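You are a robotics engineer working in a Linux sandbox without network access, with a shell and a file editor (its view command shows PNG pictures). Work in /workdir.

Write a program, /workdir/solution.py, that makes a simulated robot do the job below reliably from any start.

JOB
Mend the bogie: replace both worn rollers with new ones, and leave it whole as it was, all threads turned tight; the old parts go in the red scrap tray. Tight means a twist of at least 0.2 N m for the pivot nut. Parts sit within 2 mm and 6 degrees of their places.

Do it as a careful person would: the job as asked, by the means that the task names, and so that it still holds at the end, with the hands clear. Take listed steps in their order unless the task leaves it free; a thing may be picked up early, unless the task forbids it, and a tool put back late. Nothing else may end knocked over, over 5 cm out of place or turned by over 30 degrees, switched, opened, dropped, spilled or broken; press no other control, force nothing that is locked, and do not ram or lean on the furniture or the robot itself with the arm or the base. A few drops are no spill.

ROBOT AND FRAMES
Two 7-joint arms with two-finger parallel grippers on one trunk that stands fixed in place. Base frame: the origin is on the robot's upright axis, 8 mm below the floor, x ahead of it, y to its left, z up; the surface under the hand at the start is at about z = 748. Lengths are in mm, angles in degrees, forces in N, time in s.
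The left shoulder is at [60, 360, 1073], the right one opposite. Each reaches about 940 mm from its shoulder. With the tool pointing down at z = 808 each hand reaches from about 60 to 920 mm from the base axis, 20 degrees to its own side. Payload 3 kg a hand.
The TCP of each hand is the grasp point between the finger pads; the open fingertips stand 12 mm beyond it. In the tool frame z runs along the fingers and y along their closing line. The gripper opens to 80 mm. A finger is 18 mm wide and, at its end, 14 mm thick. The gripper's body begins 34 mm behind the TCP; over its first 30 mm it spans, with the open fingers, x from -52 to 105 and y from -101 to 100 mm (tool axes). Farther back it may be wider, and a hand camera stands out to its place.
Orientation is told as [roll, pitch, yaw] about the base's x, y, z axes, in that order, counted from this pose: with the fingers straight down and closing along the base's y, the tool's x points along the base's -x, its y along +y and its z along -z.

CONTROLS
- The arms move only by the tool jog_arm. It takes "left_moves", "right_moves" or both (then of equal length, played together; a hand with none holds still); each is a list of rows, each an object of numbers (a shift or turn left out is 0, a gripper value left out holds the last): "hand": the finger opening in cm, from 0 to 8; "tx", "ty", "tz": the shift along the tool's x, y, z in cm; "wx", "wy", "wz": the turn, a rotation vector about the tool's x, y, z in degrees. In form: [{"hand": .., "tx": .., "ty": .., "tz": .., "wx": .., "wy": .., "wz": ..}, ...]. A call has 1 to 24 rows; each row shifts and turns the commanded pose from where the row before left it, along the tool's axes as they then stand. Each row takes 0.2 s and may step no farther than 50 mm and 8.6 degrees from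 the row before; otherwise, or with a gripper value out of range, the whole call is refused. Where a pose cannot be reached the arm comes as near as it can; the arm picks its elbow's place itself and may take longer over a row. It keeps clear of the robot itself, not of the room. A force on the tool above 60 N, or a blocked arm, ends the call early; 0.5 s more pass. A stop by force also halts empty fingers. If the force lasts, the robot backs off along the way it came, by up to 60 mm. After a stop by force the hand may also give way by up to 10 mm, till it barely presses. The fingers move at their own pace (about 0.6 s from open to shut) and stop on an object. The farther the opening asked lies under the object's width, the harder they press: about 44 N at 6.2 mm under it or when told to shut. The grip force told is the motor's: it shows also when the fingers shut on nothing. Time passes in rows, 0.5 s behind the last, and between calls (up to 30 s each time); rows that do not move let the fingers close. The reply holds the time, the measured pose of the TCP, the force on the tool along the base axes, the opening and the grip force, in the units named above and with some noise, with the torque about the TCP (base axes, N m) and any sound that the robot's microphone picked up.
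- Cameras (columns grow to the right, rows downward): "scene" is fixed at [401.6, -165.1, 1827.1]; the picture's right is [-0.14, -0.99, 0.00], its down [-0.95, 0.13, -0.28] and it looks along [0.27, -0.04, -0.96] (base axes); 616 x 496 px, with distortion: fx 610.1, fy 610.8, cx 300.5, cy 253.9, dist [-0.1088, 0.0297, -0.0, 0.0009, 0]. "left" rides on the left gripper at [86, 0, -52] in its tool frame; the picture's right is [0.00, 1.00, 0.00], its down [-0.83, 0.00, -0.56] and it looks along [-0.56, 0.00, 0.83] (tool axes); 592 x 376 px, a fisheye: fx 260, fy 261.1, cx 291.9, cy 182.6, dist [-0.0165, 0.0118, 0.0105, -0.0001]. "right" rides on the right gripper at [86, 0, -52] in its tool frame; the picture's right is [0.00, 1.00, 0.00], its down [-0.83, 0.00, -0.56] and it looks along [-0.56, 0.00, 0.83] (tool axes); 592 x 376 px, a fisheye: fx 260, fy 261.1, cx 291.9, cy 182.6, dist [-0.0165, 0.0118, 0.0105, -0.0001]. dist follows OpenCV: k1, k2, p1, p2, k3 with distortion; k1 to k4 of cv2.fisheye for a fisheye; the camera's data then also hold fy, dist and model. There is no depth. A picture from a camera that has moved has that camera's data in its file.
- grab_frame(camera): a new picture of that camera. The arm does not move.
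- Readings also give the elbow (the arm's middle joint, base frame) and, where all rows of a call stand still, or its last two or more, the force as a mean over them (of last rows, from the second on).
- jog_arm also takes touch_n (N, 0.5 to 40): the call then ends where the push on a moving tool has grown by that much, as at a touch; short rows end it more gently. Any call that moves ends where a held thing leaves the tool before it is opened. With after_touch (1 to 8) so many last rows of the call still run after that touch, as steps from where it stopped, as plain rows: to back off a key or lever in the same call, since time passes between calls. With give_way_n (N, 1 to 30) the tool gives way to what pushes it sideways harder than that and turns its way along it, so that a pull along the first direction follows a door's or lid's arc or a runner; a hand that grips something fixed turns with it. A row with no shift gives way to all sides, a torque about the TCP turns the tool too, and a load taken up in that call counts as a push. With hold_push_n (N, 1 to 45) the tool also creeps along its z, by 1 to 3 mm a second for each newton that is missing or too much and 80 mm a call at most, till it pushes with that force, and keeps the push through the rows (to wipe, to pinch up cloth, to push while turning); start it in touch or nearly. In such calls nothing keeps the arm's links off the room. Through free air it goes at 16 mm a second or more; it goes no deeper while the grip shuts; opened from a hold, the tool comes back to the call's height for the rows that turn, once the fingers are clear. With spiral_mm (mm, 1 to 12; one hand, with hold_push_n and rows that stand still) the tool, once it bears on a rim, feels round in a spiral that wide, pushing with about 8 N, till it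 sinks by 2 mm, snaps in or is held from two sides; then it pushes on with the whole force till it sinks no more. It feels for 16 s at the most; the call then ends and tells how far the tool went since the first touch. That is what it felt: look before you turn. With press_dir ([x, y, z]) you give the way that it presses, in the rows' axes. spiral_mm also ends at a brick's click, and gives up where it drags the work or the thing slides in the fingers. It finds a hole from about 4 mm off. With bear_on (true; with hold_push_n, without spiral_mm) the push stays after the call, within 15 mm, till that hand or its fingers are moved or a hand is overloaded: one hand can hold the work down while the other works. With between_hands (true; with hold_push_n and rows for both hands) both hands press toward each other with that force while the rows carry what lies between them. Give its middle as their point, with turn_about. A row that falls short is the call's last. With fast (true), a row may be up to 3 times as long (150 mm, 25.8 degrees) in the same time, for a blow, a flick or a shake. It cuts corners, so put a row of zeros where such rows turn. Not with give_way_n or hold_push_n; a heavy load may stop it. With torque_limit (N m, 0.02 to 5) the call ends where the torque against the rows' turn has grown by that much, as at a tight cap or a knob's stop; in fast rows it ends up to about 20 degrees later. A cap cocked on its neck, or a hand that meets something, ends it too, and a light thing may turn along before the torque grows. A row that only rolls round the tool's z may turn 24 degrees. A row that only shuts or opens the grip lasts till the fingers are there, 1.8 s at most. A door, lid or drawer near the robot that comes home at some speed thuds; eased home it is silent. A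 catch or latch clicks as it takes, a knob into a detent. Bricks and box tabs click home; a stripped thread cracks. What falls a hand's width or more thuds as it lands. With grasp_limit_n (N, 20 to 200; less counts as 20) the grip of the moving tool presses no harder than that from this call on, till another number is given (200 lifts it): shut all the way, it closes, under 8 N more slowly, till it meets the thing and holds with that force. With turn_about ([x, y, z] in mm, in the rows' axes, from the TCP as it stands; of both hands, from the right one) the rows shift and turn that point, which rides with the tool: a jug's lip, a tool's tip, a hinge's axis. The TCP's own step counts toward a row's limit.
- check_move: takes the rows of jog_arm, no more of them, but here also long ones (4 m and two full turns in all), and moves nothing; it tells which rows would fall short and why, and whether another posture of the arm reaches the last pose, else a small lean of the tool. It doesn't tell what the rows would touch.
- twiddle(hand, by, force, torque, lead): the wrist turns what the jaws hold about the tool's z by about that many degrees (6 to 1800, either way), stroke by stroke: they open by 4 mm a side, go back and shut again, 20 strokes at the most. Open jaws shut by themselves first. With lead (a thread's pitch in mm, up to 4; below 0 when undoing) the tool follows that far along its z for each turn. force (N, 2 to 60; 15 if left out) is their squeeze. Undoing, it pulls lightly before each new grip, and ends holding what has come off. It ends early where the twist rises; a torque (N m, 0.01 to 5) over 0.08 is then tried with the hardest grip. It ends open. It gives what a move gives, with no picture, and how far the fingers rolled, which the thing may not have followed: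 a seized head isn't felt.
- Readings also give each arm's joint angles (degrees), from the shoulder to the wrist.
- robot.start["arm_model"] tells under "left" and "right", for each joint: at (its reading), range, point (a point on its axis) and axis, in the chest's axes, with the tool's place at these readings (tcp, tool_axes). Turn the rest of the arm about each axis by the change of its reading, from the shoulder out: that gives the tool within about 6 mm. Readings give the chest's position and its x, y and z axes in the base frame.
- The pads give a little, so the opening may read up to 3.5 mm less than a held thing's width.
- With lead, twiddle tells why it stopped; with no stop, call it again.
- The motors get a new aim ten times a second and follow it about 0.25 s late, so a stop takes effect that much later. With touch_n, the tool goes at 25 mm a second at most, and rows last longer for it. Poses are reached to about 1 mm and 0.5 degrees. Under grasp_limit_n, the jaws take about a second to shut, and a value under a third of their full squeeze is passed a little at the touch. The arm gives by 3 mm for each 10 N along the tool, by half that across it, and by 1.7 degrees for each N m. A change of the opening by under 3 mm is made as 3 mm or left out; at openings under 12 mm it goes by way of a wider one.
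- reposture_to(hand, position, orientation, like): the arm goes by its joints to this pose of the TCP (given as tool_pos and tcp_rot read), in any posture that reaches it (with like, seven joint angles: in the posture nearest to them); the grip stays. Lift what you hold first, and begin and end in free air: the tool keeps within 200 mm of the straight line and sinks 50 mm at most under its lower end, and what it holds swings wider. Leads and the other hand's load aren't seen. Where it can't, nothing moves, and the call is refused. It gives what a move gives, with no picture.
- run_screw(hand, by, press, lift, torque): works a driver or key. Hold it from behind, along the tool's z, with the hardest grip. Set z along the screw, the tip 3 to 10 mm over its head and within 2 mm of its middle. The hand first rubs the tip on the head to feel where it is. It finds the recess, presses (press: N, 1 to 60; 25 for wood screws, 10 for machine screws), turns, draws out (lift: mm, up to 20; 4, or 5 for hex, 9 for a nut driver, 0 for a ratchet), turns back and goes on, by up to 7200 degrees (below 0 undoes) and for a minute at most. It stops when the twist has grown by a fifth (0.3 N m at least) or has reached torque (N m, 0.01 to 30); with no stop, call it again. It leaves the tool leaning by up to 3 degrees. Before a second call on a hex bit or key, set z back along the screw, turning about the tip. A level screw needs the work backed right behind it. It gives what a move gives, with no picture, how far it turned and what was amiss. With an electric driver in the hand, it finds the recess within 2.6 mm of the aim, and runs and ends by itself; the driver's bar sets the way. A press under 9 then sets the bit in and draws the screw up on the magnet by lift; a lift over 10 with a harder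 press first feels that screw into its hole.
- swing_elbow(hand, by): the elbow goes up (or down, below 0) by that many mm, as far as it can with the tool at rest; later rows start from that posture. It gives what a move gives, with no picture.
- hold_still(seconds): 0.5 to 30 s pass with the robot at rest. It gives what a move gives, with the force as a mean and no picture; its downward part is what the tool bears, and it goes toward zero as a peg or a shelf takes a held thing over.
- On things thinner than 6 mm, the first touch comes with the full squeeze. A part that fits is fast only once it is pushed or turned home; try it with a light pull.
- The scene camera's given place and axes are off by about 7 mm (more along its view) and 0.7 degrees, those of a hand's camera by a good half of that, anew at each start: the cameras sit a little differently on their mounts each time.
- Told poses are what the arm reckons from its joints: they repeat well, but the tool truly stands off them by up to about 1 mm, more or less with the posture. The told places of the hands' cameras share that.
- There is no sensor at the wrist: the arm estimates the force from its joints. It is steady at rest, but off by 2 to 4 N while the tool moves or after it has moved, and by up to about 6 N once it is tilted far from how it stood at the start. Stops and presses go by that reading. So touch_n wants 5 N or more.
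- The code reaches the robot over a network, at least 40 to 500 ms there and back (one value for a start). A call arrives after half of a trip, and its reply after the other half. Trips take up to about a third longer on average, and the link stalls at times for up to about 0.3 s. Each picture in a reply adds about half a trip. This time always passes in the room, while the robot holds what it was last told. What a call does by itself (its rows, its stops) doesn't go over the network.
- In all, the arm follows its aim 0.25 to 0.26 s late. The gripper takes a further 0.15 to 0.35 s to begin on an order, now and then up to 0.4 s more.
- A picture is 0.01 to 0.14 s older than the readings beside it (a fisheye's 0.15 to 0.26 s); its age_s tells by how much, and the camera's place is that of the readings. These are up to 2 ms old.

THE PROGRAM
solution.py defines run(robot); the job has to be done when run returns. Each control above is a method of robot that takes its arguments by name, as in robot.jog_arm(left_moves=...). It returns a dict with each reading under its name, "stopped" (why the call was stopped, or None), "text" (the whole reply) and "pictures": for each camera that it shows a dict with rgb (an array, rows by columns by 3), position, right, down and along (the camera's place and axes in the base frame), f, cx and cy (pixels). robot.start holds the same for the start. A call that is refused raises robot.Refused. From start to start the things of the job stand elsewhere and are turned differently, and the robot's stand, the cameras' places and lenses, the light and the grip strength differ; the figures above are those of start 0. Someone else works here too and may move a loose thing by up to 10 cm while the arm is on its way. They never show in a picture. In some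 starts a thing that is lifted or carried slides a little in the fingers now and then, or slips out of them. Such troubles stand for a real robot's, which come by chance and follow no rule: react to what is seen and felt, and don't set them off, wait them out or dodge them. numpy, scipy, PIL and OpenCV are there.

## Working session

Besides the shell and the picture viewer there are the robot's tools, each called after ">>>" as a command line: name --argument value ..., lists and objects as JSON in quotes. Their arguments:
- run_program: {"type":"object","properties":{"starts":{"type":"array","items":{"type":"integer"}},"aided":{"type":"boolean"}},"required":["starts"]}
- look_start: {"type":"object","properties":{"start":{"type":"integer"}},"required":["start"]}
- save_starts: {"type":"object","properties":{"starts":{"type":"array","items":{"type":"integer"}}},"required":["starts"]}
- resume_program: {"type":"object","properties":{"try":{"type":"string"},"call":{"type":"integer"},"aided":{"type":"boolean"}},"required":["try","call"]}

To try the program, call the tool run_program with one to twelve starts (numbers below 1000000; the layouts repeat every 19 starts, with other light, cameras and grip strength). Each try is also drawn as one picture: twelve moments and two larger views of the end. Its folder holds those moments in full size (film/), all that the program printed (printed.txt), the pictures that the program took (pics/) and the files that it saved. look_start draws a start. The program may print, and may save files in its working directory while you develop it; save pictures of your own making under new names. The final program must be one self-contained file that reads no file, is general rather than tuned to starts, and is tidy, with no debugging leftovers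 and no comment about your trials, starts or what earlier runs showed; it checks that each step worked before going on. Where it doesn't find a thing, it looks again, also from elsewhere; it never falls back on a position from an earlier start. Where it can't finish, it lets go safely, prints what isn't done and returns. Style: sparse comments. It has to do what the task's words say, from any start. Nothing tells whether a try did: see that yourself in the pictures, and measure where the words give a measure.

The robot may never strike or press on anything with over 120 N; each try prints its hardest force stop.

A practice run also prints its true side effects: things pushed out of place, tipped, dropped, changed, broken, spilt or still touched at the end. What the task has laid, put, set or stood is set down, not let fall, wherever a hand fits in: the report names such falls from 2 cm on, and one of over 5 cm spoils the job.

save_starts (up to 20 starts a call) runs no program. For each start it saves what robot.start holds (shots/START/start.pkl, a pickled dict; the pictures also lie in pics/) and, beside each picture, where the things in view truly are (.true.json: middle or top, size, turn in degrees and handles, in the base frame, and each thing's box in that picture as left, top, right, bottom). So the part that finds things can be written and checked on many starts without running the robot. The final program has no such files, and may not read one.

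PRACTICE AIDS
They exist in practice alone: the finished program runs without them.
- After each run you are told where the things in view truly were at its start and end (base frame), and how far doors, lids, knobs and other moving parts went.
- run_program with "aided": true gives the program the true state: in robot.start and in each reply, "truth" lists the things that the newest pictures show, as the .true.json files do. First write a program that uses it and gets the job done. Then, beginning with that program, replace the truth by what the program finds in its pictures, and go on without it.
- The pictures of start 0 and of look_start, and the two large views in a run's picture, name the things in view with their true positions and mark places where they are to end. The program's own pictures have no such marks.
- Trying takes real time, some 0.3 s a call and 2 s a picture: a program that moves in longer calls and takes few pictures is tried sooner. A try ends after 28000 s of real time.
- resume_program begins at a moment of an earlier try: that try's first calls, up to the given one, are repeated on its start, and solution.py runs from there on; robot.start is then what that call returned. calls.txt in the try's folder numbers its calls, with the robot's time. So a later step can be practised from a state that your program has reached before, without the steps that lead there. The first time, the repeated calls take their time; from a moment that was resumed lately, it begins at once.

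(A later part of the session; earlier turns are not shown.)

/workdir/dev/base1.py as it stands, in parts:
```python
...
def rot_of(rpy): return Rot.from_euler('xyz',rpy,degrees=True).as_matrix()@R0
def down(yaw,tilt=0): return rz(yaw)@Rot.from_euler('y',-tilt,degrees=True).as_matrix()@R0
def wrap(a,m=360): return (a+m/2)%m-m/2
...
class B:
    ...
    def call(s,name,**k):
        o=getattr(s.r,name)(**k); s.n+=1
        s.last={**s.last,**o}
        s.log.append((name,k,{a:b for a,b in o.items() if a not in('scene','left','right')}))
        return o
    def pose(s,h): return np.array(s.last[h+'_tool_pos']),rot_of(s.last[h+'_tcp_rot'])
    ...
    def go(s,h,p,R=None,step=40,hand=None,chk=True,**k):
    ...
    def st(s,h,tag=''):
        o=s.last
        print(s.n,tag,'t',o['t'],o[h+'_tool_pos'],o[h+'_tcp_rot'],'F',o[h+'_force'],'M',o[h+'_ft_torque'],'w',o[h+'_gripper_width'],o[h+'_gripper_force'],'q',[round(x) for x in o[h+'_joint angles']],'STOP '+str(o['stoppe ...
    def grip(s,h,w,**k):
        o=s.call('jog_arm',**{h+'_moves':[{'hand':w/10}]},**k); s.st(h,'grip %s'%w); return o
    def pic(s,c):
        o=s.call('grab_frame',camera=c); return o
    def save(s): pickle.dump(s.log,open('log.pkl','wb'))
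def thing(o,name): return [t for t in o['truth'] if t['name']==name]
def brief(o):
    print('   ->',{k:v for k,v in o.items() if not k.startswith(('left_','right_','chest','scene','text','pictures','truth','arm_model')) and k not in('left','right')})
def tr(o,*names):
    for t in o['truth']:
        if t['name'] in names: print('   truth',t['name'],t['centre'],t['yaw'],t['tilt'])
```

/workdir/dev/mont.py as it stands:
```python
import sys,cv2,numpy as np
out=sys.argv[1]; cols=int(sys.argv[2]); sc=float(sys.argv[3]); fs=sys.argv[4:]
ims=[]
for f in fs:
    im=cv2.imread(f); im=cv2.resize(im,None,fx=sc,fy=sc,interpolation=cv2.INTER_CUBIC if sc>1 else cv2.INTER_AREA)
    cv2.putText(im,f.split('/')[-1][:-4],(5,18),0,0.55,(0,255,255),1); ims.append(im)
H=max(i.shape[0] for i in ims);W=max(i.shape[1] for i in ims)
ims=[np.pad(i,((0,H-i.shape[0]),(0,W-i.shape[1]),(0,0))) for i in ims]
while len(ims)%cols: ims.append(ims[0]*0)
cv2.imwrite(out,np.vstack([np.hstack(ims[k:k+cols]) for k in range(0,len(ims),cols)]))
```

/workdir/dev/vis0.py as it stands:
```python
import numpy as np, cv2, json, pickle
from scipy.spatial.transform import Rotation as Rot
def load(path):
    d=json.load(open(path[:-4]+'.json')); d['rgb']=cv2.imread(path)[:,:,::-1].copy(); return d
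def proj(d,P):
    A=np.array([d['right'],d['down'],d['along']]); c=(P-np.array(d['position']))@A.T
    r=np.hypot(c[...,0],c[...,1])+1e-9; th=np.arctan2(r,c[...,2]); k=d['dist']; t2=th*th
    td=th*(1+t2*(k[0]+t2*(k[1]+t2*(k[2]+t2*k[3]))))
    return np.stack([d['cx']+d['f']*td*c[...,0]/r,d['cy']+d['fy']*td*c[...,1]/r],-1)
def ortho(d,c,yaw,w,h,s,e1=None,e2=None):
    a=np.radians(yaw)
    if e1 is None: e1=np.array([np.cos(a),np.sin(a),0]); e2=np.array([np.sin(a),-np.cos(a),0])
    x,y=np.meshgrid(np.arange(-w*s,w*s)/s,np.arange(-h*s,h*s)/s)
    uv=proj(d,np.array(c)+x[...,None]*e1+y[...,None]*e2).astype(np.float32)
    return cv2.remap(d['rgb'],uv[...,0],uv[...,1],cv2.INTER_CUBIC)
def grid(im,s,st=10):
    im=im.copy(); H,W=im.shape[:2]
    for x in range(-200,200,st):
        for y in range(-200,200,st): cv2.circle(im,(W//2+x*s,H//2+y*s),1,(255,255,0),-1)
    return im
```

>>> resume_program --try "runs/005_start0" --call 105 --aided true

```text
start 0: the program ran to its end; ended at 386 s after 69 calls; force stops 0; side effects: lr nut is still touched; picture: runs/006_start0/film.png
truly, at the start (base frame, mm): side plate middle [740.0, -228.0, 852.0], turned -97.0 degrees; new roller middle [660.0, -120.0, 778.0], turned -164.0 degrees; new roller middle [831.0, -90.0, 778.0], turned -111.0 degrees; pivot nut middle [740.0, -228.0, 865.0], turned -97.0 degrees; worn roller middle [745.0, -181.0, 816.0], turned -97.0 degrees; worn roller middle [734.0, -276.0, 816.0], turned -97.0 degrees; red scrap tray top [728.0, -449.0, 752.0], turned -97.0 degrees; red steel tray middle [728.0, -449.0, 766.0], turned -97.0 degrees
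truly, at the end (base frame, mm): side plate middle [740.0, -229.0, 852.0], turned -97.0 degrees; new roller middle [734.0, -276.0, 816.0], turned -120.0 degrees; new roller middle [745.0, -181.0, 816.0], turned -65.0 degrees; pivot nut middle [740.0, -228.0, 877.0], turned 151.0 degrees; worn roller middle [731.0, -410.0, 782.0], turned -143.0 degrees; worn roller middle [726.0, -500.0, 782.0], turned -142.0 degrees; red scrap tray top [728.0, -449.0, 752.0], turned -97.0 degrees; red steel tray middle [728.0, -449.0, 766.0], turned -97.0 degrees; wheel leaflet middle [1033.0, -223.0, 881.0], turned -97.0 degrees
, -64] 
   truth side plate [740.0, -229.0, 852.0] -97.0 0
56 go [ 740. -228.  930.] t 367.0 [739.8, -228.0, 930.0] [-0.1, 0.2, 83.1] F [0.4, 0.7, 0.1] M [-0.14, 0.01, -0.14] w 70.3 0.0 q [-5, 35, 20, 92, -14, 56, -64] 
57 go [ 570. -201.  930.] t 370.1 [569.9, -200.8, 929.8] [0.4, 0.0, -0.2] F [0.7, -0.6, 0.2] M [0.21, 0.11, 0.07] w 50.5 0.0 q [5, 9, 12, 130, -2, 41, 19] 
58 go [ 570. -201.  790.] t 371.6 [570.6, -201.0, 789.9] [-0.3, 0.1, 0.2] F [0.0, 0.1, 0.2] M [-0.04, -0.06, 0.09] w 50.5 0.1 q [8, 28, 8, 129, -10, 24, 24] 
59 go [ 570. -201.  762.] t 372.9 [570.1, -201.3, 762.7] [0.2, 0.0, -0.2] F [-0.4, 0.2, 1.0] M [-0.04, -0.11, 0.1] w 50.5 0.1 q [9, 32, 7, 128, -10, 21, 25] 
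60 grip 0 t 374.6 [569.9, -201.5, 762.4] [0.2, 0.0, -0.2] F [0.1, 0.1, 1.4] M [-0.05, -0.06, 0.09] w 24.7 44.6 q [9, 32, 7, 128, -10, 21, 25] 
62 go [ 570. -201.  930.] t 376.7 [569.2, -200.7, 929.7] [-0.2, 0.0, 0.3] F [1.3, -0.4, -0.5] M [-0.02, 0.13, -0.02] w 24.7 43.9 q [6, 9, 12, 130, -3, 41, 20] 
63 go [ 740. -228.  930.] t 379.8 [740.8, -228.9, 930.6] [-0.3, 0.0, 89.7] F [-0.6, 1.1, 1.9] M [-0.27, -0.04, -0.08] w 24.7 44.2 q [-6, 35, 20, 92, -14, 55, -71] 
64 go [ 741.  -226.5  897. ] t 381.2 [740.2, -226.2, 896.3] [0.2, -0.1, 90.1] F [-0.7, 0.5, 1.6] M [-0.11, -0.11, 0.14] w 24.7 43.7 q [-5, 38, 19, 92, -15, 53, -70] 
   truth pivot nut [740.0, -226.0, 890.0] 150.0 0
66 go [ 741.  -226.5  875. ] t 383.1 [740.6, -227.4, 889.5] [0.2, 0.0, 90.0] F [-2.0, -1.1, 3.0] M [-0.11, -0.06, 0.13] w 24.7 43.9 q [-5, 39, 19, 92, -15, 52, -70] STOP stopped in row 5 (right hand): the force on the tool changed by as much as was asked; the commanded pose now lies on the row's line, as far along as the tool got
   truth pivot nut [740.0, -227.0, 883.0] 150.0 0
   -> {'stopped': 'stopped in row 4 (right hand): it sank and bears again, or is held from two sides; the commanded pose is now the measured one', 't': 385.9, "right joints allow a turn about the tool's z of": [220.0, -150.0], 'the right tool went since the first touch': [-0.9, -1.3, -5.7], 'stopped in row 4 (right hand)': 'it sank and bears again, or is held from two sides; the commanded pose is now the measured one'}
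68  t 385.9 [739.6, -229.1, 883.5] [0.1, -0.1, 90.1] F [-0.8, 0.0, 3.2] M [-0.11, -0.1, 0.16] w 24.3 43.8 q [-5, 39, 19, 92, -15, 51, -71] STOP stopped in row 4 (right hand): it sank and bears again, or is held from two sides; the commanded pose is now the measured one
   truth pivot nut [740.0, -228.0, 877.0] 151.0 0
```

```bash
cd /workdir; R=$(ls -d runs/* | tail -1); cat $R/printed.txt | sed 's/ q \[[^]]*\]//; s/; the commanded pose.*//' | cut -c1-330 | head -62;  ls $R/pics/*_right.png | xargs -n1 basename | tr '\n' ' '
```

```text
2 go [ 700. -228.  940.] t 297.3 [699.4, -228.3, 939.9] [0.2, -0.2, 0.0] F [-0.4, 0.9, 0.1] M [-0.07, -0.05, 0.03] w 80.2 0.1 
3 go [ 660. -120.  940.] t 298.6 [660.0, -119.9, 940.5] [-0.2, -15.2, -0.4] F [1.7, 0.4, 1.2] M [0.04, 0.18, 0.02] w 80.2 0.0 
4 go [ 660. -120.  850.] t 299.9 [660.1, -119.0, 849.9] [0.0, -14.6, 0.2] F [0.6, -0.5, 1.3] M [0.07, 0.03, 0.07] w 80.2 0.0 
6 go [ 660. -120.  794.] t 301.4 [660.6, -120.7, 794.0] [-0.1, -15.0, 0.1] F [0.0, 0.7, 1.2] M [-0.05, 0.06, 0.07] w 80.2 0.0 
8 grip 0 t 303.6 [660.4, -120.8, 794.2] [0.0, -15.0, 0.1] F [-0.9, 0.9, 0.8] M [-0.08, -0.03, 0.07] w 57.8 43.6 
10 go [ 660. -120.  940.] t 305.4 [659.6, -120.3, 939.3] [0.0, -14.9, 0.1] F [-0.5, -1.2, -3.1] M [0.11, 0.03, 0.02] w 57.8 43.7 
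   truth new roller [659.0, -120.0, 924.0] -164.0 0
   truth new roller [831.0, -90.0, 778.0] -111.0 0
12 go [ 734.2 -275.6  940. ] t 307.5 [733.9, -275.0, 940.0] [0.0, -15.3, 44.5] F [-0.8, 1.4, -3.3] M [-0.05, -0.09, -0.05] w 57.8 44.1 
13 go [ 734.2 -275.6  910. ] t 308.9 [734.2, -275.5, 910.5] [-0.1, -15.1, 45.5] F [-1.4, 1.2, -4.5] M [0.0, -0.16, 0.02] w 57.8 44.0 
   truth new roller [734.0, -276.0, 894.0] -119.0 0
   truth new roller [831.0, -90.0, 778.0] -111.0 0
15 go [ 734.2 -275.6  890. ] t 311.2 [734.0, -276.5, 889.7] [-0.1, -15.2, 45.0] F [0.4, 1.0, -3.5] M [0.05, 0.05, 0.23] w 57.8 43.9 
   truth new roller [734.0, -277.0, 874.0] -119.0 0
   truth new roller [831.0, -90.0, 778.0] -111.0 0
17 go [ 734.  -276.5  825. ] t 314.9 [734.2, -275.9, 832.3] [-0.1, -15.2, 45.0] F [-0.5, 0.9, -1.2] M [-0.05, -0.07, 0.28] w 57.8 44.1 STOP stopped in row 13 (right hand): the force on the tool changed by as much as was asked
   -> {'stopped': "stopped in row 13 (right hand): the force on the tool changed by as much as was asked
   truth new roller [734.0, -276.0, 816.0] -120.0 0
   truth new roller [831.0, -90.0, 778.0] -111.0 0
19 grip 80 t 316.4 [734.4, -275.9, 832.5] [-0.1, -15.2, 45.0] F [-0.4, 0.8, 1.0] M [-0.02, -0.07, 0.24] w 79.4 0.1 
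   truth new roller [734.0, -276.0, 816.0] -120.0 0
   truth new roller [831.0, -90.0, 778.0] -111.0 0
21 go [ 734.2 -275.6  940. ] t 318.0 [734.0, -276.2, 939.5] [-0.1, -15.2, 45.0] F [-1.8, 0.0, 0.0] M [0.11, -0.17, 0.03] w 79.4 0.1 
22 go [831. -90. 940.] t 320.6 [831.2, -90.9, 939.3] [0.0, -14.9, 0.2] F [0.5, 1.2, 0.5] M [-0.16, 0.12, 0.06] w 79.4 0.0 
23 go [831. -90. 850.] t 322.0 [831.0, -89.9, 851.2] [0.1, -14.9, -0.1] F [0.3, 0.6, 1.2] M [-0.06, -0.03, 0.02] w 79.4 0.1 
25 go [831. -90. 794.] t 324.2 [830.8, -88.8, 793.5] [0.1, -14.9, -0.3] F [-0.2, -0.8, -0.1] M [0.07, -0.16, 0.05] w 79.4 0.0 
27 grip 0 t 326.3 [830.7, -88.8, 793.3] [0.0, -14.9, -0.3] F [-1.2, -0.8, 1.6] M [0.03, -0.03, 0.06] w 58.1 44.0 
29 go [831. -90. 940.] t 328.1 [830.3, -89.4, 939.2] [-0.2, -15.1, 0.2] F [-0.7, 0.2, -2.6] M [-0.01, -0.08, 0.08] w 58.1 44.0 
   truth new roller [734.0, -276.0, 816.0] -120.0 0
   truth new roller [831.0, -89.0, 925.0] -111.0 0
31 go [ 748.8 -180.4  940. ] t 331.0 [749.3, -180.0, 940.2] [0.1, -15.2, 44.8] F [0.6, 0.9, -2.3] M [-0.08, 0.12, 0.02] w 58.1 43.8 
32 go [ 748.8 -180.4  910. ] t 332.3 [749.4, -180.7, 909.6] [-0.3, -14.8, 45.4] F [-0.6, 0.6, -0.9] M [-0.02, -0.07, 0.16] w 58.1 44.3 
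   truth new roller [734.0, -276.0, 816.0] -120.0 0
   truth new roller [749.0, -180.0, 895.0] -66.0 0
34 go [ 748.8 -180.4  890. ] t 334.1 [749.5, -180.1, 903.4] [-0.2, -14.8, 45.4] F [0.1, 1.1, -0.7] M [0.0, 0.01, 0.23] w 58.1 43.4 STOP stopped in row 5 (right hand): the force on the tool changed by as much as was asked
   truth new roller [734.0, -276.0, 816.0] -120.0 0
   truth new roller [750.0, -180.0, 888.0] -66.0 0
   -> {'stopped': 'stopped in row 4 (right hand): it sank and bears again, or is held from two sides
36  t 341.6 [745.5, -180.8, 831.7] [0.0, -14.1, 45.9] F [0.1, -0.9, 0.8] M [0.12, 0.02, 0.21] w 58.1 43.8 STOP stopped in row 4 (right hand): it sank and bears again, or is held from two sides
   truth new roller [734.0, -276.0, 816.0] -120.0 0
   truth new roller [746.0, -181.0, 816.0] -65.0 1
38 grip 80 t 343.2 [745.6, -180.8, 831.9] [-0.1, -14.1, 45.9] F [-0.2, -1.2, 2.8] M [0.13, -0.02, 0.18] w 80.2 0.1 
   truth new roller [734.0, -276.0, 816.0] -120.0 0
   truth new roller [745.0, -181.0, 816.0] -65.0 0
40 go [ 748.8 -180.4  940. ] t 345.0 [748.7, -180.5, 940.0] [-0.1, -14.8, 45.3] F [0.0, -0.5, 0.3] M [0.12, -0.07, -0.02] w 80.2 0.0 
41 go [ 570. -331.  940.] t 347.2 [569.5, -330.7, 939.3] [-0.2, -0.4, 82.9] F [1.2, 2.5, 1.6] M [-0.18, 0.07, 0.02] w 80.2 0.0 
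42 go [ 570. -331.  790.] t 349.4 [569.0, -331.6, 790.3] [0.2, 0.2, 82.7] F [2.1, -0.7, 1.8] M [0.06, 0.24, 0.0] w 80.2 0.0 
43 go [ 570. -331.  762.] t 350.7 [570.9, -331.2, 761.7] [0.3, 0.2, 83.2] F [1.1, 0.0, 2.6] M [-0.04, 0.12, 0.13] w 80.2 0.1 
44 grip 0 t 352.9 [569.8, -330.7, 762.3] [0.2, -0.1, 83.3] F [0.4, 0.4, 1.5] M [-0.03, -0.02, 0.08] w 45.6 42.3 
46 go [ 570. -331.  930.] t 355.0 [569.6, -331.4, 929.8] [0.2, -0.1, 82.8] F [-1.6, 0.9, -3.3] M [-0.07, -0.14, 0.01] w 45.6 43.5 
47 go [ 741.5 -227.   930. ] t 356.8 [742.3, -226.3, 931.0] [-0.4, 0.4, 82.8] F [-0.4, -0.3, -2.7] M [-0.1, -0.19, 0.04] w 45.6 43.3 
48 go [ 741.5 -227.   897. ] t 358.1 [741.1, -226.3, 897.0] [0.0, -0.2, 84.5] F [1.2, 1.7, -0.7] M [-0.05, -0.01, 0.15] w 45.6 43.4 
   truth side plate [741.0, -227.0, 888.0] -95.0 0
50 go [ 741.5 -227.   855. ] t 360.0 [740.8, -227.6, 888.0] [0.1, -0.2, 84.5] F [1.6, 2.2, -0.2] M [-0.12, 0.14, 0.15] w 45.6 42.9 STOP stopped in row 5 (right hand): the force on the tool changed by as much as was asked
   truth side plate [741.0, -228.0, 879.0] -95.0 0
   -> {'stopped': 'stopped in row 4 (right hand): it sank and bears again, or is held from two sides
52  t 364.0 [739.6, -228.5, 860.6] [0.0, -0.3, 84.1] F [0.2, 2.1, 1.1] M [-0.17, 0.11, 0.12] w 45.2 43.0 STOP stopped in row 4 (right hand): it sank and bears again, or is held from two sides
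   truth side plate [740.0, -229.0, 852.0] -97.0 0
54 grip 70 t 365.5 [739.7, -228.5, 860.7] [0.0, -0.3, 84.1] F [0.8, 2.0, 2.5] M [-0.17, 0.15, 0.12] w 70.3 0.1 
   truth side plate [740.0, -229.0, 852.0] -97.0 0
56 go [ 740. -228.  930.] t 367.0 [739.8, -228.0, 930.0] [-0.1, 0.2, 83.1] F [0.4, 0.7, 0.1] M [-0.14, 0.01, -0.14] w 70.3 0.0 
57 go [ 570. -201.  930.] t 370.1 [569.9, -200.8, 929.8] [0.4, 0.0, -0.2] F [0.7, -0.6, 0.2] M [0.21, 0.11, 0.07] w 50.5 0.0 
123_right.png 128_right.png 130_right.png 132_right.png 135_right.png 138_right.png 140_right.png 142_right.png 144_right.png 149_right.png 151_right.png 153_right.png 155_right.png 158_right.png 160_right.png 163_right.png 165_right.png 171_right.png 175_right.png 178_right.png 180_right.png 182_right.png 188_right.png 193_right.png 195_right.png 197_right.png 
```

```bash
cd /workdir; tail -1 runs/006_start0/calls.txt; R=runs/006_start0/pics;  python3 dev/mont.py v/a.png 3 1 $R/{128,132,138,175,188,197}_right.png
cat > dev/e5.py <<'EOF'
def run(robot):
    b=B(robot); h='right'; T=748
    b.call('hold_still',seconds=0.5)
    for i in range(5):
        o=b.call('twiddle',hand=h,by=1800,force=25,lead=2,torque=0.4); brief(o); b.st(h)
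        tr(b.pic(h),'pivot nut')
        if o['stopped']: break
    o=b.call('twiddle',hand=h,by=90,force=25,lead=2,torque=0.4); brief(o); b.st(h)
    tr(b.pic(h),'pivot nut')
    b.grip(h,0); b.call('hold_still',seconds=0.5); b.st(h)
    for i in range(6):
        o=b.call('jog_arm',right_moves=[{'wz':1.0}]+[{'wz':0}]*3,torque_limit=0.6); b.st(h)
    tr(b.pic(h),'pivot nut')
    b.grip(h,45); b.call('hold_still',seconds=0.5); b.st(h)
    p,R=b.pose(h)
    b.go(h,p+[0,0,60],R); tr(b.pic(h),'pivot nut')
    b.save()
EOF
cat dev/base1.py dev/e5.py > solution.py
```

```text
174 386.1 s grab_frame
```

View /workdir/v/a.png

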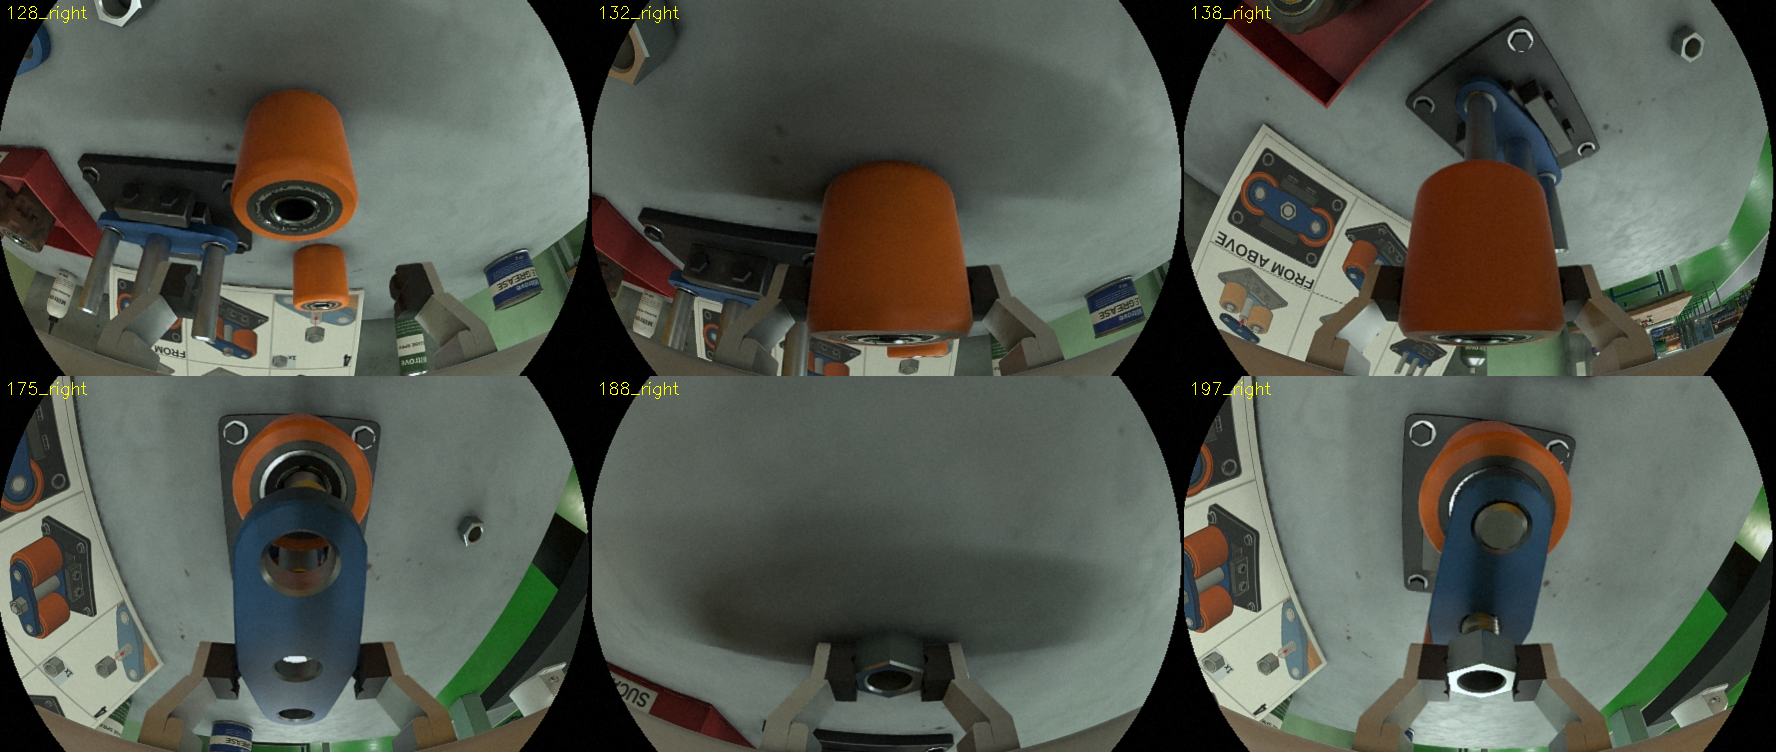

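>>> resume_program --try "runs/006_start0" --call 174 --aided true

```text
start 0: the program ran to its end; ended at 606 s after 22 calls; force stops 0; side effects: none; picture: runs/007_start0/film.png
truly, at the start (base frame, mm): side plate middle [740.0, -228.0, 852.0], turned -97.0 degrees; new roller middle [660.0, -120.0, 778.0], turned -164.0 degrees; new roller middle [831.0, -90.0, 778.0], turned -111.0 degrees; pivot nut middle [740.0, -228.0, 865.0], turned -97.0 degrees; worn roller middle [745.0, -181.0, 816.0], turned -97.0 degrees; worn roller middle [734.0, -276.0, 816.0], turned -97.0 degrees; red scrap tray top [728.0, -449.0, 752.0], turned -97.0 degrees; red steel tray middle [728.0, -449.0, 766.0], turned -97.0 degrees
truly, at the end (base frame, mm): side plate middle [740.0, -229.0, 852.0], turned -97.0 degrees; new roller middle [734.0, -276.0, 816.0], turned -120.0 degrees; new roller middle [745.0, -181.0, 816.0], turned -65.0 degrees; pivot nut middle [740.0, -228.0, 865.0], turned 131.0 degrees; worn roller middle [731.0, -410.0, 782.0], turned -143.0 degrees; worn roller middle [726.0, -500.0, 782.0], turned -142.0 degrees; red scrap tray top [728.0, -449.0, 752.0], turned -97.0 degrees; red steel tray middle [728.0, -449.0, 766.0], turned -97.0 degrees; wheel leaflet middle [1033.0, -223.0, 881.0], turned -97.0 degrees
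rolled': 900.0, 'strokes': 6}
4  t 520.1 [739.6, -228.3, 871.7] [0.4, 0.9, -111.1] F [-0.9, 1.6, 0.0] M [-0.21, -0.16, 0.06] w 38.8 0.0 q [26, 40, -18, 93, 16, 49, 113] 
   truth pivot nut [740.0, -228.0, 866.0] -51.0 0
   -> {'stopped': 'the twist at the wrist rose to the torque asked for', 't': 580.2, 'fingers rolled': 260.0, 'strokes': 7}
6  t 580.2 [739.3, -227.9, 870.4] [-0.1, -0.4, 128.7] F [-0.1, 1.0, 2.3] M [-0.2, -0.14, 0.09] w 38.8 0.0 q [-10, 42, 25, 92, -21, 51, -106] STOP the twist at the wrist rose to the torque asked for
   truth pivot nut [740.0, -228.0, 865.0] 131.0 0
   -> {'stopped': None, 't': 590.2, 'fingers rolled': 90.0, 'strokes': 2}
8  t 590.2 [740.3, -228.7, 870.1] [0.3, -0.2, 39.5] F [-0.6, 1.1, 1.5] M [-0.2, -0.09, 0.03] w 38.8 0.1 q [3, 39, 9, 92, -7, 49, -25] 
   truth pivot nut [740.0, -228.0, 865.0] 131.0 0
10 grip 0 t 591.7 [740.0, -228.1, 869.9] [0.2, -0.2, 39.5] F [-2.7, 2.1, 2.3] M [0.02, 0.01, 0.08] w 27.7 43.5 q [3, 39, 9, 93, -7, 49, -24] 
11  t 592.9 [740.0, -228.1, 869.9] [0.2, -0.2, 39.5] F [-2.6, 3.0, 1.5] M [-0.38, -0.34, -0.04] w 27.7 44.1 q [3, 39, 9, 93, -7, 49, -24] 
12  t 594.3 [740.0, -228.1, 869.9] [0.1, -0.2, 38.6] F [-1.4, 0.9, 2.1] M [-0.09, -0.04, 0.18] w 27.7 43.5 q [4, 39, 9, 93, -7, 49, -24] 
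13  t 595.8 [740.0, -228.1, 869.9] [0.0, -0.2, 37.7] F [0.0, 0.9, 1.7] M [-0.14, -0.05, 0.21] w 27.7 43.8 q [4, 39, 8, 93, -7, 49, -23] 
14  t 597.2 [740.1, -228.1, 869.9] [0.3, -0.3, 36.6] F [0.5, 3.5, 1.4] M [-0.17, -0.06, 0.18] w 27.7 44.0 q [4, 39, 8, 93, -6, 49, -22] 
15  t 598.7 [739.9, -228.3, 869.9] [0.2, -0.3, 35.5] F [-0.1, 3.5, 2.0] M [-0.14, -0.06, 0.17] w 27.4 44.0 q [4, 39, 8, 93, -6, 49, -21] 
16  t 600.1 [739.7, -228.4, 869.9] [0.1, -0.3, 34.2] F [-0.9, 1.7, 1.6] M [-0.41, -0.24, -0.19] w 27.4 44.1 q [4, 39, 8, 93, -6, 48, -20] 
17  t 601.6 [739.7, -228.4, 869.9] [0.0, -0.3, 33.6] F [-0.5, 1.6, 1.8] M [-0.16, -0.05, 0.12] w 27.4 43.9 q [4, 39, 8, 93, -6, 48, -19] 
   truth pivot nut [740.0, -228.0, 865.0] 131.0 0
19 grip 45 t 603.1 [739.7, -228.4, 869.9] [0.0, -0.3, 33.5] F [-0.1, 1.3, 1.5] M [-0.19, -0.06, 0.02] w 45.2 0.1 q [4, 39, 8, 93, -6, 48, -19] 
20  t 604.2 [739.7, -228.4, 869.9] [0.0, -0.3, 33.5] F [-0.1, 0.9, 1.7] M [-0.16, -0.05, 0.02] w 45.2 0.1 q [4, 39, 8, 93, -6, 48, -19] 
21 go [ 739.7 -228.4  929.9] t 605.3 [740.4, -229.0, 929.7] [0.1, -0.2, 33.5] F [-0.2, 0.8, 0.6] M [-0.11, -0.1, 0.0] w 45.2 0.0 q [4, 34, 8, 92, -5, 55, -20] 
   truth pivot nut [740.0, -228.0, 865.0] 131.0 0
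```

```bash
cd /workdir; R=$(ls -d runs/* | tail -1); cat $R/printed.txt | sed 's/; the commanded pose.*//' | cut -c1-330 | head -12
```

```text
   -> {'stopped': None, 't': 455.5, 'fingers rolled': 1100.0, 'strokes': 7}
2  t 455.5 [739.5, -228.4, 877.4] [0.0, 0.1, -110.6] F [-0.3, 0.7, -0.1] M [-0.11, -0.07, 0.05] w 38.8 0.1 q [26, 39, -18, 92, 15, 50, 113] 
   truth pivot nut [740.0, -228.0, 871.0] 130.0 0
   -> {'stopped': None, 't': 520.1, 'fingers rolled': 900.0, 'strokes': 6}
4  t 520.1 [739.6, -228.3, 871.7] [0.4, 0.9, -111.1] F [-0.9, 1.6, 0.0] M [-0.21, -0.16, 0.06] w 38.8 0.0 q [26, 40, -18, 93, 16, 49, 113] 
   truth pivot nut [740.0, -228.0, 866.0] -51.0 0
   -> {'stopped': 'the twist at the wrist rose to the torque asked for', 't': 580.2, 'fingers rolled': 260.0, 'strokes': 7}
6  t 580.2 [739.3, -227.9, 870.4] [-0.1, -0.4, 128.7] F [-0.1, 1.0, 2.3] M [-0.2, -0.14, 0.09] w 38.8 0.0 q [-10, 42, 25, 92, -21, 51, -106] STOP the twist at the wrist rose to the torque asked for
   truth pivot nut [740.0, -228.0, 865.0] 131.0 0
   -> {'stopped': None, 't': 590.2, 'fingers rolled': 90.0, 'strokes': 2}
8  t 590.2 [740.3, -228.7, 870.1] [0.3, -0.2, 39.5] F [-0.6, 1.1, 1.5] M [-0.2, -0.09, 0.03] w 38.8 0.1 q [3, 39, 9, 92, -7, 49, -25] 
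   truth pivot nut [740.0, -228.0, 865.0] 131.0 0
```

```bash
cd /workdir; grep twiddle runs/007_start0/calls.txt; 
cat > dev/e6.py <<'EOF'
def run(robot):
    b=B(robot); h='right'; T=748
    b.call('hold_still',seconds=0.5)
    b.go(h,[740,-228,871],down(71),hand=42)
    b.grip(h,0,grasp_limit_n=200); b.call('hold_still',seconds=1); b.st(h)
    for lim in (0.25,0.35,0.45,0.6,0.8,1.0,1.3):
        o=b.call('jog_arm',right_moves=[{'wz':1.0}]*20,torque_limit=lim); b.st(h,'lim %s'%lim)
        b.call('hold_still',seconds=1); b.st(h,'still'); tr(b.pic(h),'pivot nut')
        b.grip(h,36); b.st(h,'open')
        yaw=thing(b.last,'pivot nut')[0]['yaw']
        b.go(h,[740,-228,871],down(71+wrap(yaw-71,60)))
        b.grip(h,0)
    b.grip(h,42)
    b.save()
EOF
cat dev/base1.py dev/e6.py > solution.py
```

```text
17 72.3 s twiddle
20 150.3 s twiddle
22 196.0 s twiddle
176 455.5 s twiddle
178 520.1 s twiddle
180 580.2 s twiddle
182 590.2 s twiddle
```

>>> resume_program --try "runs/007_start0" --call 181 --aided true

```text
start 0: the program ran to its end; ended at 655 s after 47 calls; force stops 0; side effects: none; picture: runs/008_start0/film.png
truly, at the start (base frame, mm): side plate middle [740.0, -228.0, 852.0], turned -97.0 degrees; new roller middle [660.0, -120.0, 778.0], turned -164.0 degrees; new roller middle [831.0, -90.0, 778.0], turned -111.0 degrees; pivot nut middle [740.0, -228.0, 865.0], turned -97.0 degrees; worn roller middle [745.0, -181.0, 816.0], turned -97.0 degrees; worn roller middle [734.0, -276.0, 816.0], turned -97.0 degrees; red scrap tray top [728.0, -449.0, 752.0], turned -97.0 degrees; red steel tray middle [728.0, -449.0, 766.0], turned -97.0 degrees
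truly, at the end (base frame, mm): side plate middle [740.0, -229.0, 852.0], turned -97.0 degrees; new roller middle [734.0, -276.0, 816.0], turned -120.0 degrees; new roller middle [745.0, -181.0, 816.0], turned -65.0 degrees; pivot nut middle [740.0, -228.0, 865.0], turned 129.0 degrees; worn roller middle [731.0, -410.0, 782.0], turned -143.0 degrees; worn roller middle [726.0, -500.0, 782.0], turned -142.0 degrees; red scrap tray top [728.0, -449.0, 752.0], turned -97.0 degrees; red steel tray middle [728.0, -449.0, 766.0], turned -97.0 degrees; wheel leaflet middle [1033.0, -223.0, 881.0], turned -97.0 degrees
 [-0.28, 0.12, 0.13] w 35.7 0.1 q [2, 39, 11, 92, -9, 49, -35] 
32 open t 627.9 [739.7, -228.3, 870.9] [0.0, 0.2, 50.9] F [1.5, 2.9, 2.0] M [-0.28, 0.12, 0.13] w 35.7 0.1 q [2, 39, 11, 92, -9, 49, -35] 
33 go [ 740. -228.  871.] t 629.1 [740.1, -227.8, 871.1] [0.0, 0.2, 70.3] F [1.5, 1.4, 1.8] M [-0.17, 0.11, 0.06] w 35.7 0.0 q [-1, 40, 14, 92, -12, 50, -52] 
34 grip 0 t 630.4 [739.8, -227.7, 870.9] [0.0, 0.2, 70.2] F [0.5, 2.0, 1.5] M [-0.2, -0.22, -0.07] w 24.7 44.3 q [-1, 40, 14, 92, -12, 50, -52] 
35 lim 1.0 t 636.6 [740.1, -227.8, 870.7] [0.0, 0.1, 50.9] F [1.6, 0.5, 1.4] M [-0.21, 0.05, 0.43] w 27.0 43.7 q [2, 39, 11, 92, -9, 49, -35] 
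36 still t 638.3 [740.1, -227.8, 870.7] [0.0, 0.1, 50.5] F [2.2, 0.9, 1.3] M [-0.24, 0.02, 0.1] w 27.0 44.2 q [2, 39, 11, 92, -9, 49, -34] 
   truth pivot nut [740.0, -228.0, 865.0] 130.0 0
38 grip 36 t 640.1 [740.1, -227.8, 870.8] [0.0, 0.1, 50.0] F [1.2, 0.9, 1.4] M [-0.09, 0.14, -0.02] w 36.1 0.1 q [2, 39, 11, 92, -9, 49, -34] 
38 open t 640.1 [740.1, -227.8, 870.8] [0.0, 0.1, 50.0] F [1.2, 0.9, 1.4] M [-0.09, 0.14, -0.02] w 36.1 0.1 q [2, 39, 11, 92, -9, 49, -34] 
39 go [ 740. -228.  871.] t 641.3 [739.8, -228.0, 871.6] [0.1, -0.2, 70.3] F [1.1, 1.2, 1.1] M [-0.02, 0.22, -0.04] w 36.1 0.0 q [-1, 40, 14, 92, -12, 50, -53] 
40 grip 0 t 642.6 [739.6, -227.9, 871.6] [0.1, -0.1, 70.3] F [-0.1, 1.2, 2.5] M [-0.03, 0.55, 0.01] w 24.3 43.5 q [-1, 40, 14, 92, -12, 50, -52] 
41 lim 1.3 t 648.0 [739.3, -228.4, 872.0] [0.0, -0.2, 51.0] F [0.3, 2.5, 1.7] M [-0.2, 0.19, 0.51] w 27.0 43.9 q [2, 39, 11, 93, -9, 49, -35] 
42 still t 649.7 [739.4, -228.4, 872.0] [0.0, -0.2, 50.7] F [0.1, 2.3, 0.8] M [-0.44, 0.05, 0.2] w 27.0 43.4 q [2, 39, 11, 93, -9, 49, -35] 
   truth pivot nut [740.0, -228.0, 865.0] 129.0 0
44 grip 36 t 651.5 [739.5, -227.6, 871.6] [0.0, -0.2, 50.1] F [0.7, 2.4, 0.7] M [-0.28, 0.1, -0.03] w 35.7 0.0 q [2, 39, 11, 93, -9, 49, -34] 
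44 open t 651.5 [739.5, -227.6, 871.6] [0.0, -0.2, 50.1] F [0.7, 2.4, 0.7] M [-0.28, 0.1, -0.03] w 35.7 0.0 q [2, 39, 11, 93, -9, 49, -34] 
45 go [ 740. -228.  871.] t 652.9 [740.3, -228.5, 870.6] [0.0, -0.1, 68.9] F [1.2, 0.2, 1.9] M [-0.09, 0.22, 0.02] w 35.7 0.1 q [-1, 40, 14, 92, -12, 49, -51] 
46 grip 0 t 653.9 [739.8, -228.0, 870.4] [0.0, -0.1, 69.1] F [-0.9, 0.2, 2.2] M [-0.09, -0.16, -0.1] w 24.7 44.8 q [-1, 40, 14, 92, -12, 49, -51] 
47 grip 42 t 655.0 [741.1, -228.2, 870.5] [0.0, -0.1, 69.1] F [0.1, -0.4, 1.8] M [-0.07, 0.06, 0.02] w 41.4 0.1 q [-1, 40, 14, 92, -12, 50, -51]
```

```bash
cd /workdir; R=$(ls -d runs/* | tail -1); cat $R/printed.txt | sed 's/; the commanded pose.*//; s/ q \[[^]]*\]//' | grep -v " go \| open " | cut -c1-230 | head -32
```

```text
3 grip 0 t 585.8 [739.5, -228.2, 871.1] [0.1, -0.3, 71.1] F [-0.9, 0.0, 1.6] M [0.07, 0.45, 0.21] w 24.7 44.0 
4  t 587.5 [739.5, -228.2, 871.1] [0.1, -0.3, 71.1] F [-0.4, 0.7, 0.8] M [0.07, 0.49, 0.12] w 24.7 43.9 
5 lim 0.25 t 588.6 [739.5, -228.2, 871.1] [0.0, -0.3, 70.6] F [0.7, 1.0, 0.6] M [-0.2, -0.08, -0.11] w 24.7 43.9 STOP stopped in row 3 (right hand): the torque grew by the amount asked
6 still t 590.3 [739.5, -228.2, 871.1] [0.1, -0.3, 70.7] F [1.4, 0.1, 1.1] M [0.14, 0.44, 0.22] w 24.7 44.1 
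   truth pivot nut [740.0, -228.0, 865.0] 131.0 0
8 grip 36 t 591.6 [739.5, -228.2, 871.0] [0.1, -0.3, 70.7] F [1.0, 0.4, 0.3] M [-0.05, 0.1, 0.08] w 35.7 0.1 
10 grip 0 t 593.7 [739.5, -228.1, 871.0] [0.0, 0.2, 71.2] F [1.1, 0.5, 0.9] M [0.0, 0.46, 0.13] w 24.7 44.5 
11 lim 0.35 t 594.8 [739.6, -228.0, 871.0] [0.0, 0.2, 70.6] F [0.8, 0.5, 1.5] M [0.07, 0.38, 0.3] w 24.7 44.2 STOP stopped in row 3 (right hand): the torque grew by the amount asked
12 still t 596.5 [739.6, -228.0, 871.0] [0.0, 0.2, 70.7] F [1.4, 0.6, 1.2] M [0.03, 0.46, 0.2] w 24.7 43.9 
   truth pivot nut [740.0, -228.0, 865.0] 131.0 0
14 grip 36 t 598.0 [739.6, -228.0, 871.0] [0.0, 0.2, 70.8] F [0.7, 0.4, 1.1] M [-0.06, 0.1, 0.08] w 35.7 0.0 
16 grip 0 t 600.1 [739.5, -228.0, 871.0] [0.0, 0.2, 71.2] F [0.3, 0.2, 1.5] M [0.0, 0.41, 0.17] w 24.7 44.0 
17 lim 0.45 t 601.3 [739.6, -228.0, 871.0] [0.0, 0.3, 70.7] F [0.3, 0.9, 0.7] M [-0.21, -0.24, -0.01] w 24.7 44.5 STOP stopped in row 3 (right hand): the torque grew by the amount asked
18 still t 602.9 [739.6, -228.0, 871.0] [0.0, 0.2, 70.8] F [1.7, 0.5, 1.1] M [0.05, 0.48, 0.13] w 24.7 43.4 
   truth pivot nut [740.0, -228.0, 865.0] 131.0 0
20 grip 36 t 604.2 [739.6, -228.0, 871.0] [0.0, 0.3, 70.8] F [0.9, 0.6, 0.7] M [-0.06, 0.12, 0.06] w 35.7 0.1 
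22 grip 0 t 606.3 [739.7, -228.3, 871.1] [0.1, -0.2, 70.8] F [1.0, -0.2, 1.2] M [-0.16, -0.05, -0.1] w 24.7 43.8 
23 lim 0.6 t 612.2 [739.8, -228.2, 870.9] [0.0, -0.2, 51.8] F [0.7, -0.2, 1.6] M [-0.1, -0.1, 0.4] w 27.0 44.0 
24 still t 613.8 [739.9, -228.2, 870.9] [0.0, -0.2, 51.5] F [0.1, -0.8, 1.8] M [0.25, 0.17, 0.52] w 27.0 43.9 
   truth pivot nut [740.0, -228.0, 865.0] 131.0 0
26 grip 36 t 615.6 [739.9, -228.1, 871.0] [0.0, -0.2, 51.0] F [0.4, 0.0, 1.5] M [0.06, 0.07, 0.1] w 36.1 0.0 
28 grip 0 t 618.1 [739.6, -228.5, 871.7] [0.0, -0.1, 71.1] F [1.1, 1.3, 1.9] M [-0.13, 0.48, 0.01] w 24.3 44.1 
29 lim 0.8 t 624.4 [739.8, -228.3, 871.8] [0.1, 0.2, 51.7] F [1.2, 2.4, 4.2] M [-0.16, 0.17, 0.57] w 27.0 44.3 
30 still t 626.0 [739.8, -228.3, 871.8] [0.0, 0.2, 51.5] F [0.5, 2.7, 4.0] M [-0.46, -0.11, 0.32] w 27.0 43.9 
   truth pivot nut [740.0, -228.0, 865.0] 130.0 0
32 grip 36 t 627.9 [739.7, -228.3, 870.9] [0.0, 0.2, 50.9] F [1.5, 2.9, 2.0] M [-0.28, 0.12, 0.13] w 35.7 0.1 
34 grip 0 t 630.4 [739.8, -227.7, 870.9] [0.0, 0.2, 70.2] F [0.5, 2.0, 1.5] M [-0.2, -0.22, -0.07] w 24.7 44.3 
35 lim 1.0 t 636.6 [740.1, -227.8, 870.7] [0.0, 0.1, 50.9] F [1.6, 0.5, 1.4] M [-0.21, 0.05, 0.43] w 27.0 43.7 
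36 still t 638.3 [740.1, -227.8, 870.7] [0.0, 0.1, 50.5] F [2.2, 0.9, 1.3] M [-0.24, 0.02, 0.1] w 27.0 44.2 
   truth pivot nut [740.0, -228.0, 865.0] 130.0 0
38 grip 36 t 640.1 [740.1, -227.8, 870.8] [0.0, 0.1, 50.0] F [1.2, 0.9, 1.4] M [-0.09, 0.14, -0.02] w 36.1 0.1 
40 grip 0 t 642.6 [739.6, -227.9, 871.6] [0.1, -0.1, 70.3] F [-0.1, 1.2, 2.5] M [-0.03, 0.55, 0.01] w 24.3 43.5 
```

```bash
cd /workdir; cat > dev/t.py <<'EOF'
from vis0 import *
from base1 import rot_of
for run in ['runs/005_start0','runs/006_start0']:
    L=pickle.load(open(run+'/log.pkl','rb')); last=None; out=[]
    for n,k,o in L:
        if 'right_tool_pos' in o: last=o
        if n=='grab_frame':
            d=o['pictures']['right']; R=rot_of(last['right_tcp_rot']); p=np.array(last['right_tool_pos'])
            A=np.array([d['right'],d['down'],d['along']]).T
            out.append([*(R.T@(d['position']-p)),*Rot.from_matrix(R.T@A).as_rotvec(degrees=True)])
    out=np.array(out); print(out.mean(0).round(2),out.std(0).round(2), np.abs(out-out.mean(0)).max(0).round(2))
print({k:v for k,v in o.items() if k not in('pictures','truth')} , [k for k in L[-1][2]])
EOF
python3 dev/t.py
cat > dev/e7.py <<'EOF'
def run(robot):
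    b=B(robot)
    pl=thing(robot.start,'side plate')[0]; C=np.array(pl['centre'])+[0,0,5.]; T=C[2]-109; ya=pl['yaw']+90
    rol=[np.array(t['centre']) for t in thing(robot.start,'new roller')]
    def go(h,p,R):
        rows=b.rows(h,np.array(p,float),R,45)+[{'tx':0}]*2
        for i in range(0,len(rows),24): o=b.call('jog_arm',**{h+'_moves':rows[i:i+24]})
        b.st(h,'go %s'%np.round(p)); b.pic(h)
    go('left',[500,300,1060],down(0)); go('right',[500,-300,1060],down(0)); b.pic('scene')
    h,o,s=('left','right',1) if C[1]>0 else ('right','left',-1)
    go(o,C+[-80,-s*60,150],down(s*25,10))
    go(o,C+[-70,-s*40,70],down(s*30,20))
    go(o,[500,-s*380,1060],down(0))
    go(h,C+[-20,0,140],down(ya))
    go(h,C+[0,0,60],down(ya+s*50))
    go(h,C+[0,0,60],down(ya-s*10))
    go(h,C+[0,0,60],down(ya-s*90))
    go(h,C+[0,0,100],down(ya-s*140))
    go(h,C+[-10,0,50],down(ya-s*30,25))
    go(h,C+[-60,0,100],down(ya))
    if h=='right': go(h,[500,-380,1060],down(0))
    for r in rol:
        if r[1]>-40:
            az=np.degrees(np.arctan2(r[1]-360,r[0]-60))
            go('left',r+[-40,0,170],down(az,20)); go('left',r+[-10,0,75],down(az,20)); go('left',r+[-40,0,170],down(az,20))
            break
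    b.save()
EOF
cat dev/base1.py dev/e7.py > solution.py
```

```text
[ 8.575e+01 -5.000e-02 -5.112e+01 -2.686e+01 -2.677e+01  8.708e+01] [0.16 0.33 0.48 0.05 0.06 0.05] [0.36 0.88 1.52 0.15 0.13 0.14]
[ 8.589e+01 -7.000e-02 -5.121e+01 -2.684e+01 -2.680e+01  8.709e+01] [0.16 0.24 0.28 0.06 0.04 0.05] [0.41 0.6  1.03 0.18 0.08 0.18]
{'stopped': None, 'text': 'taken', 'taken': ''} ['stopped', 'text', 'taken', 'truth', 'pictures']
```

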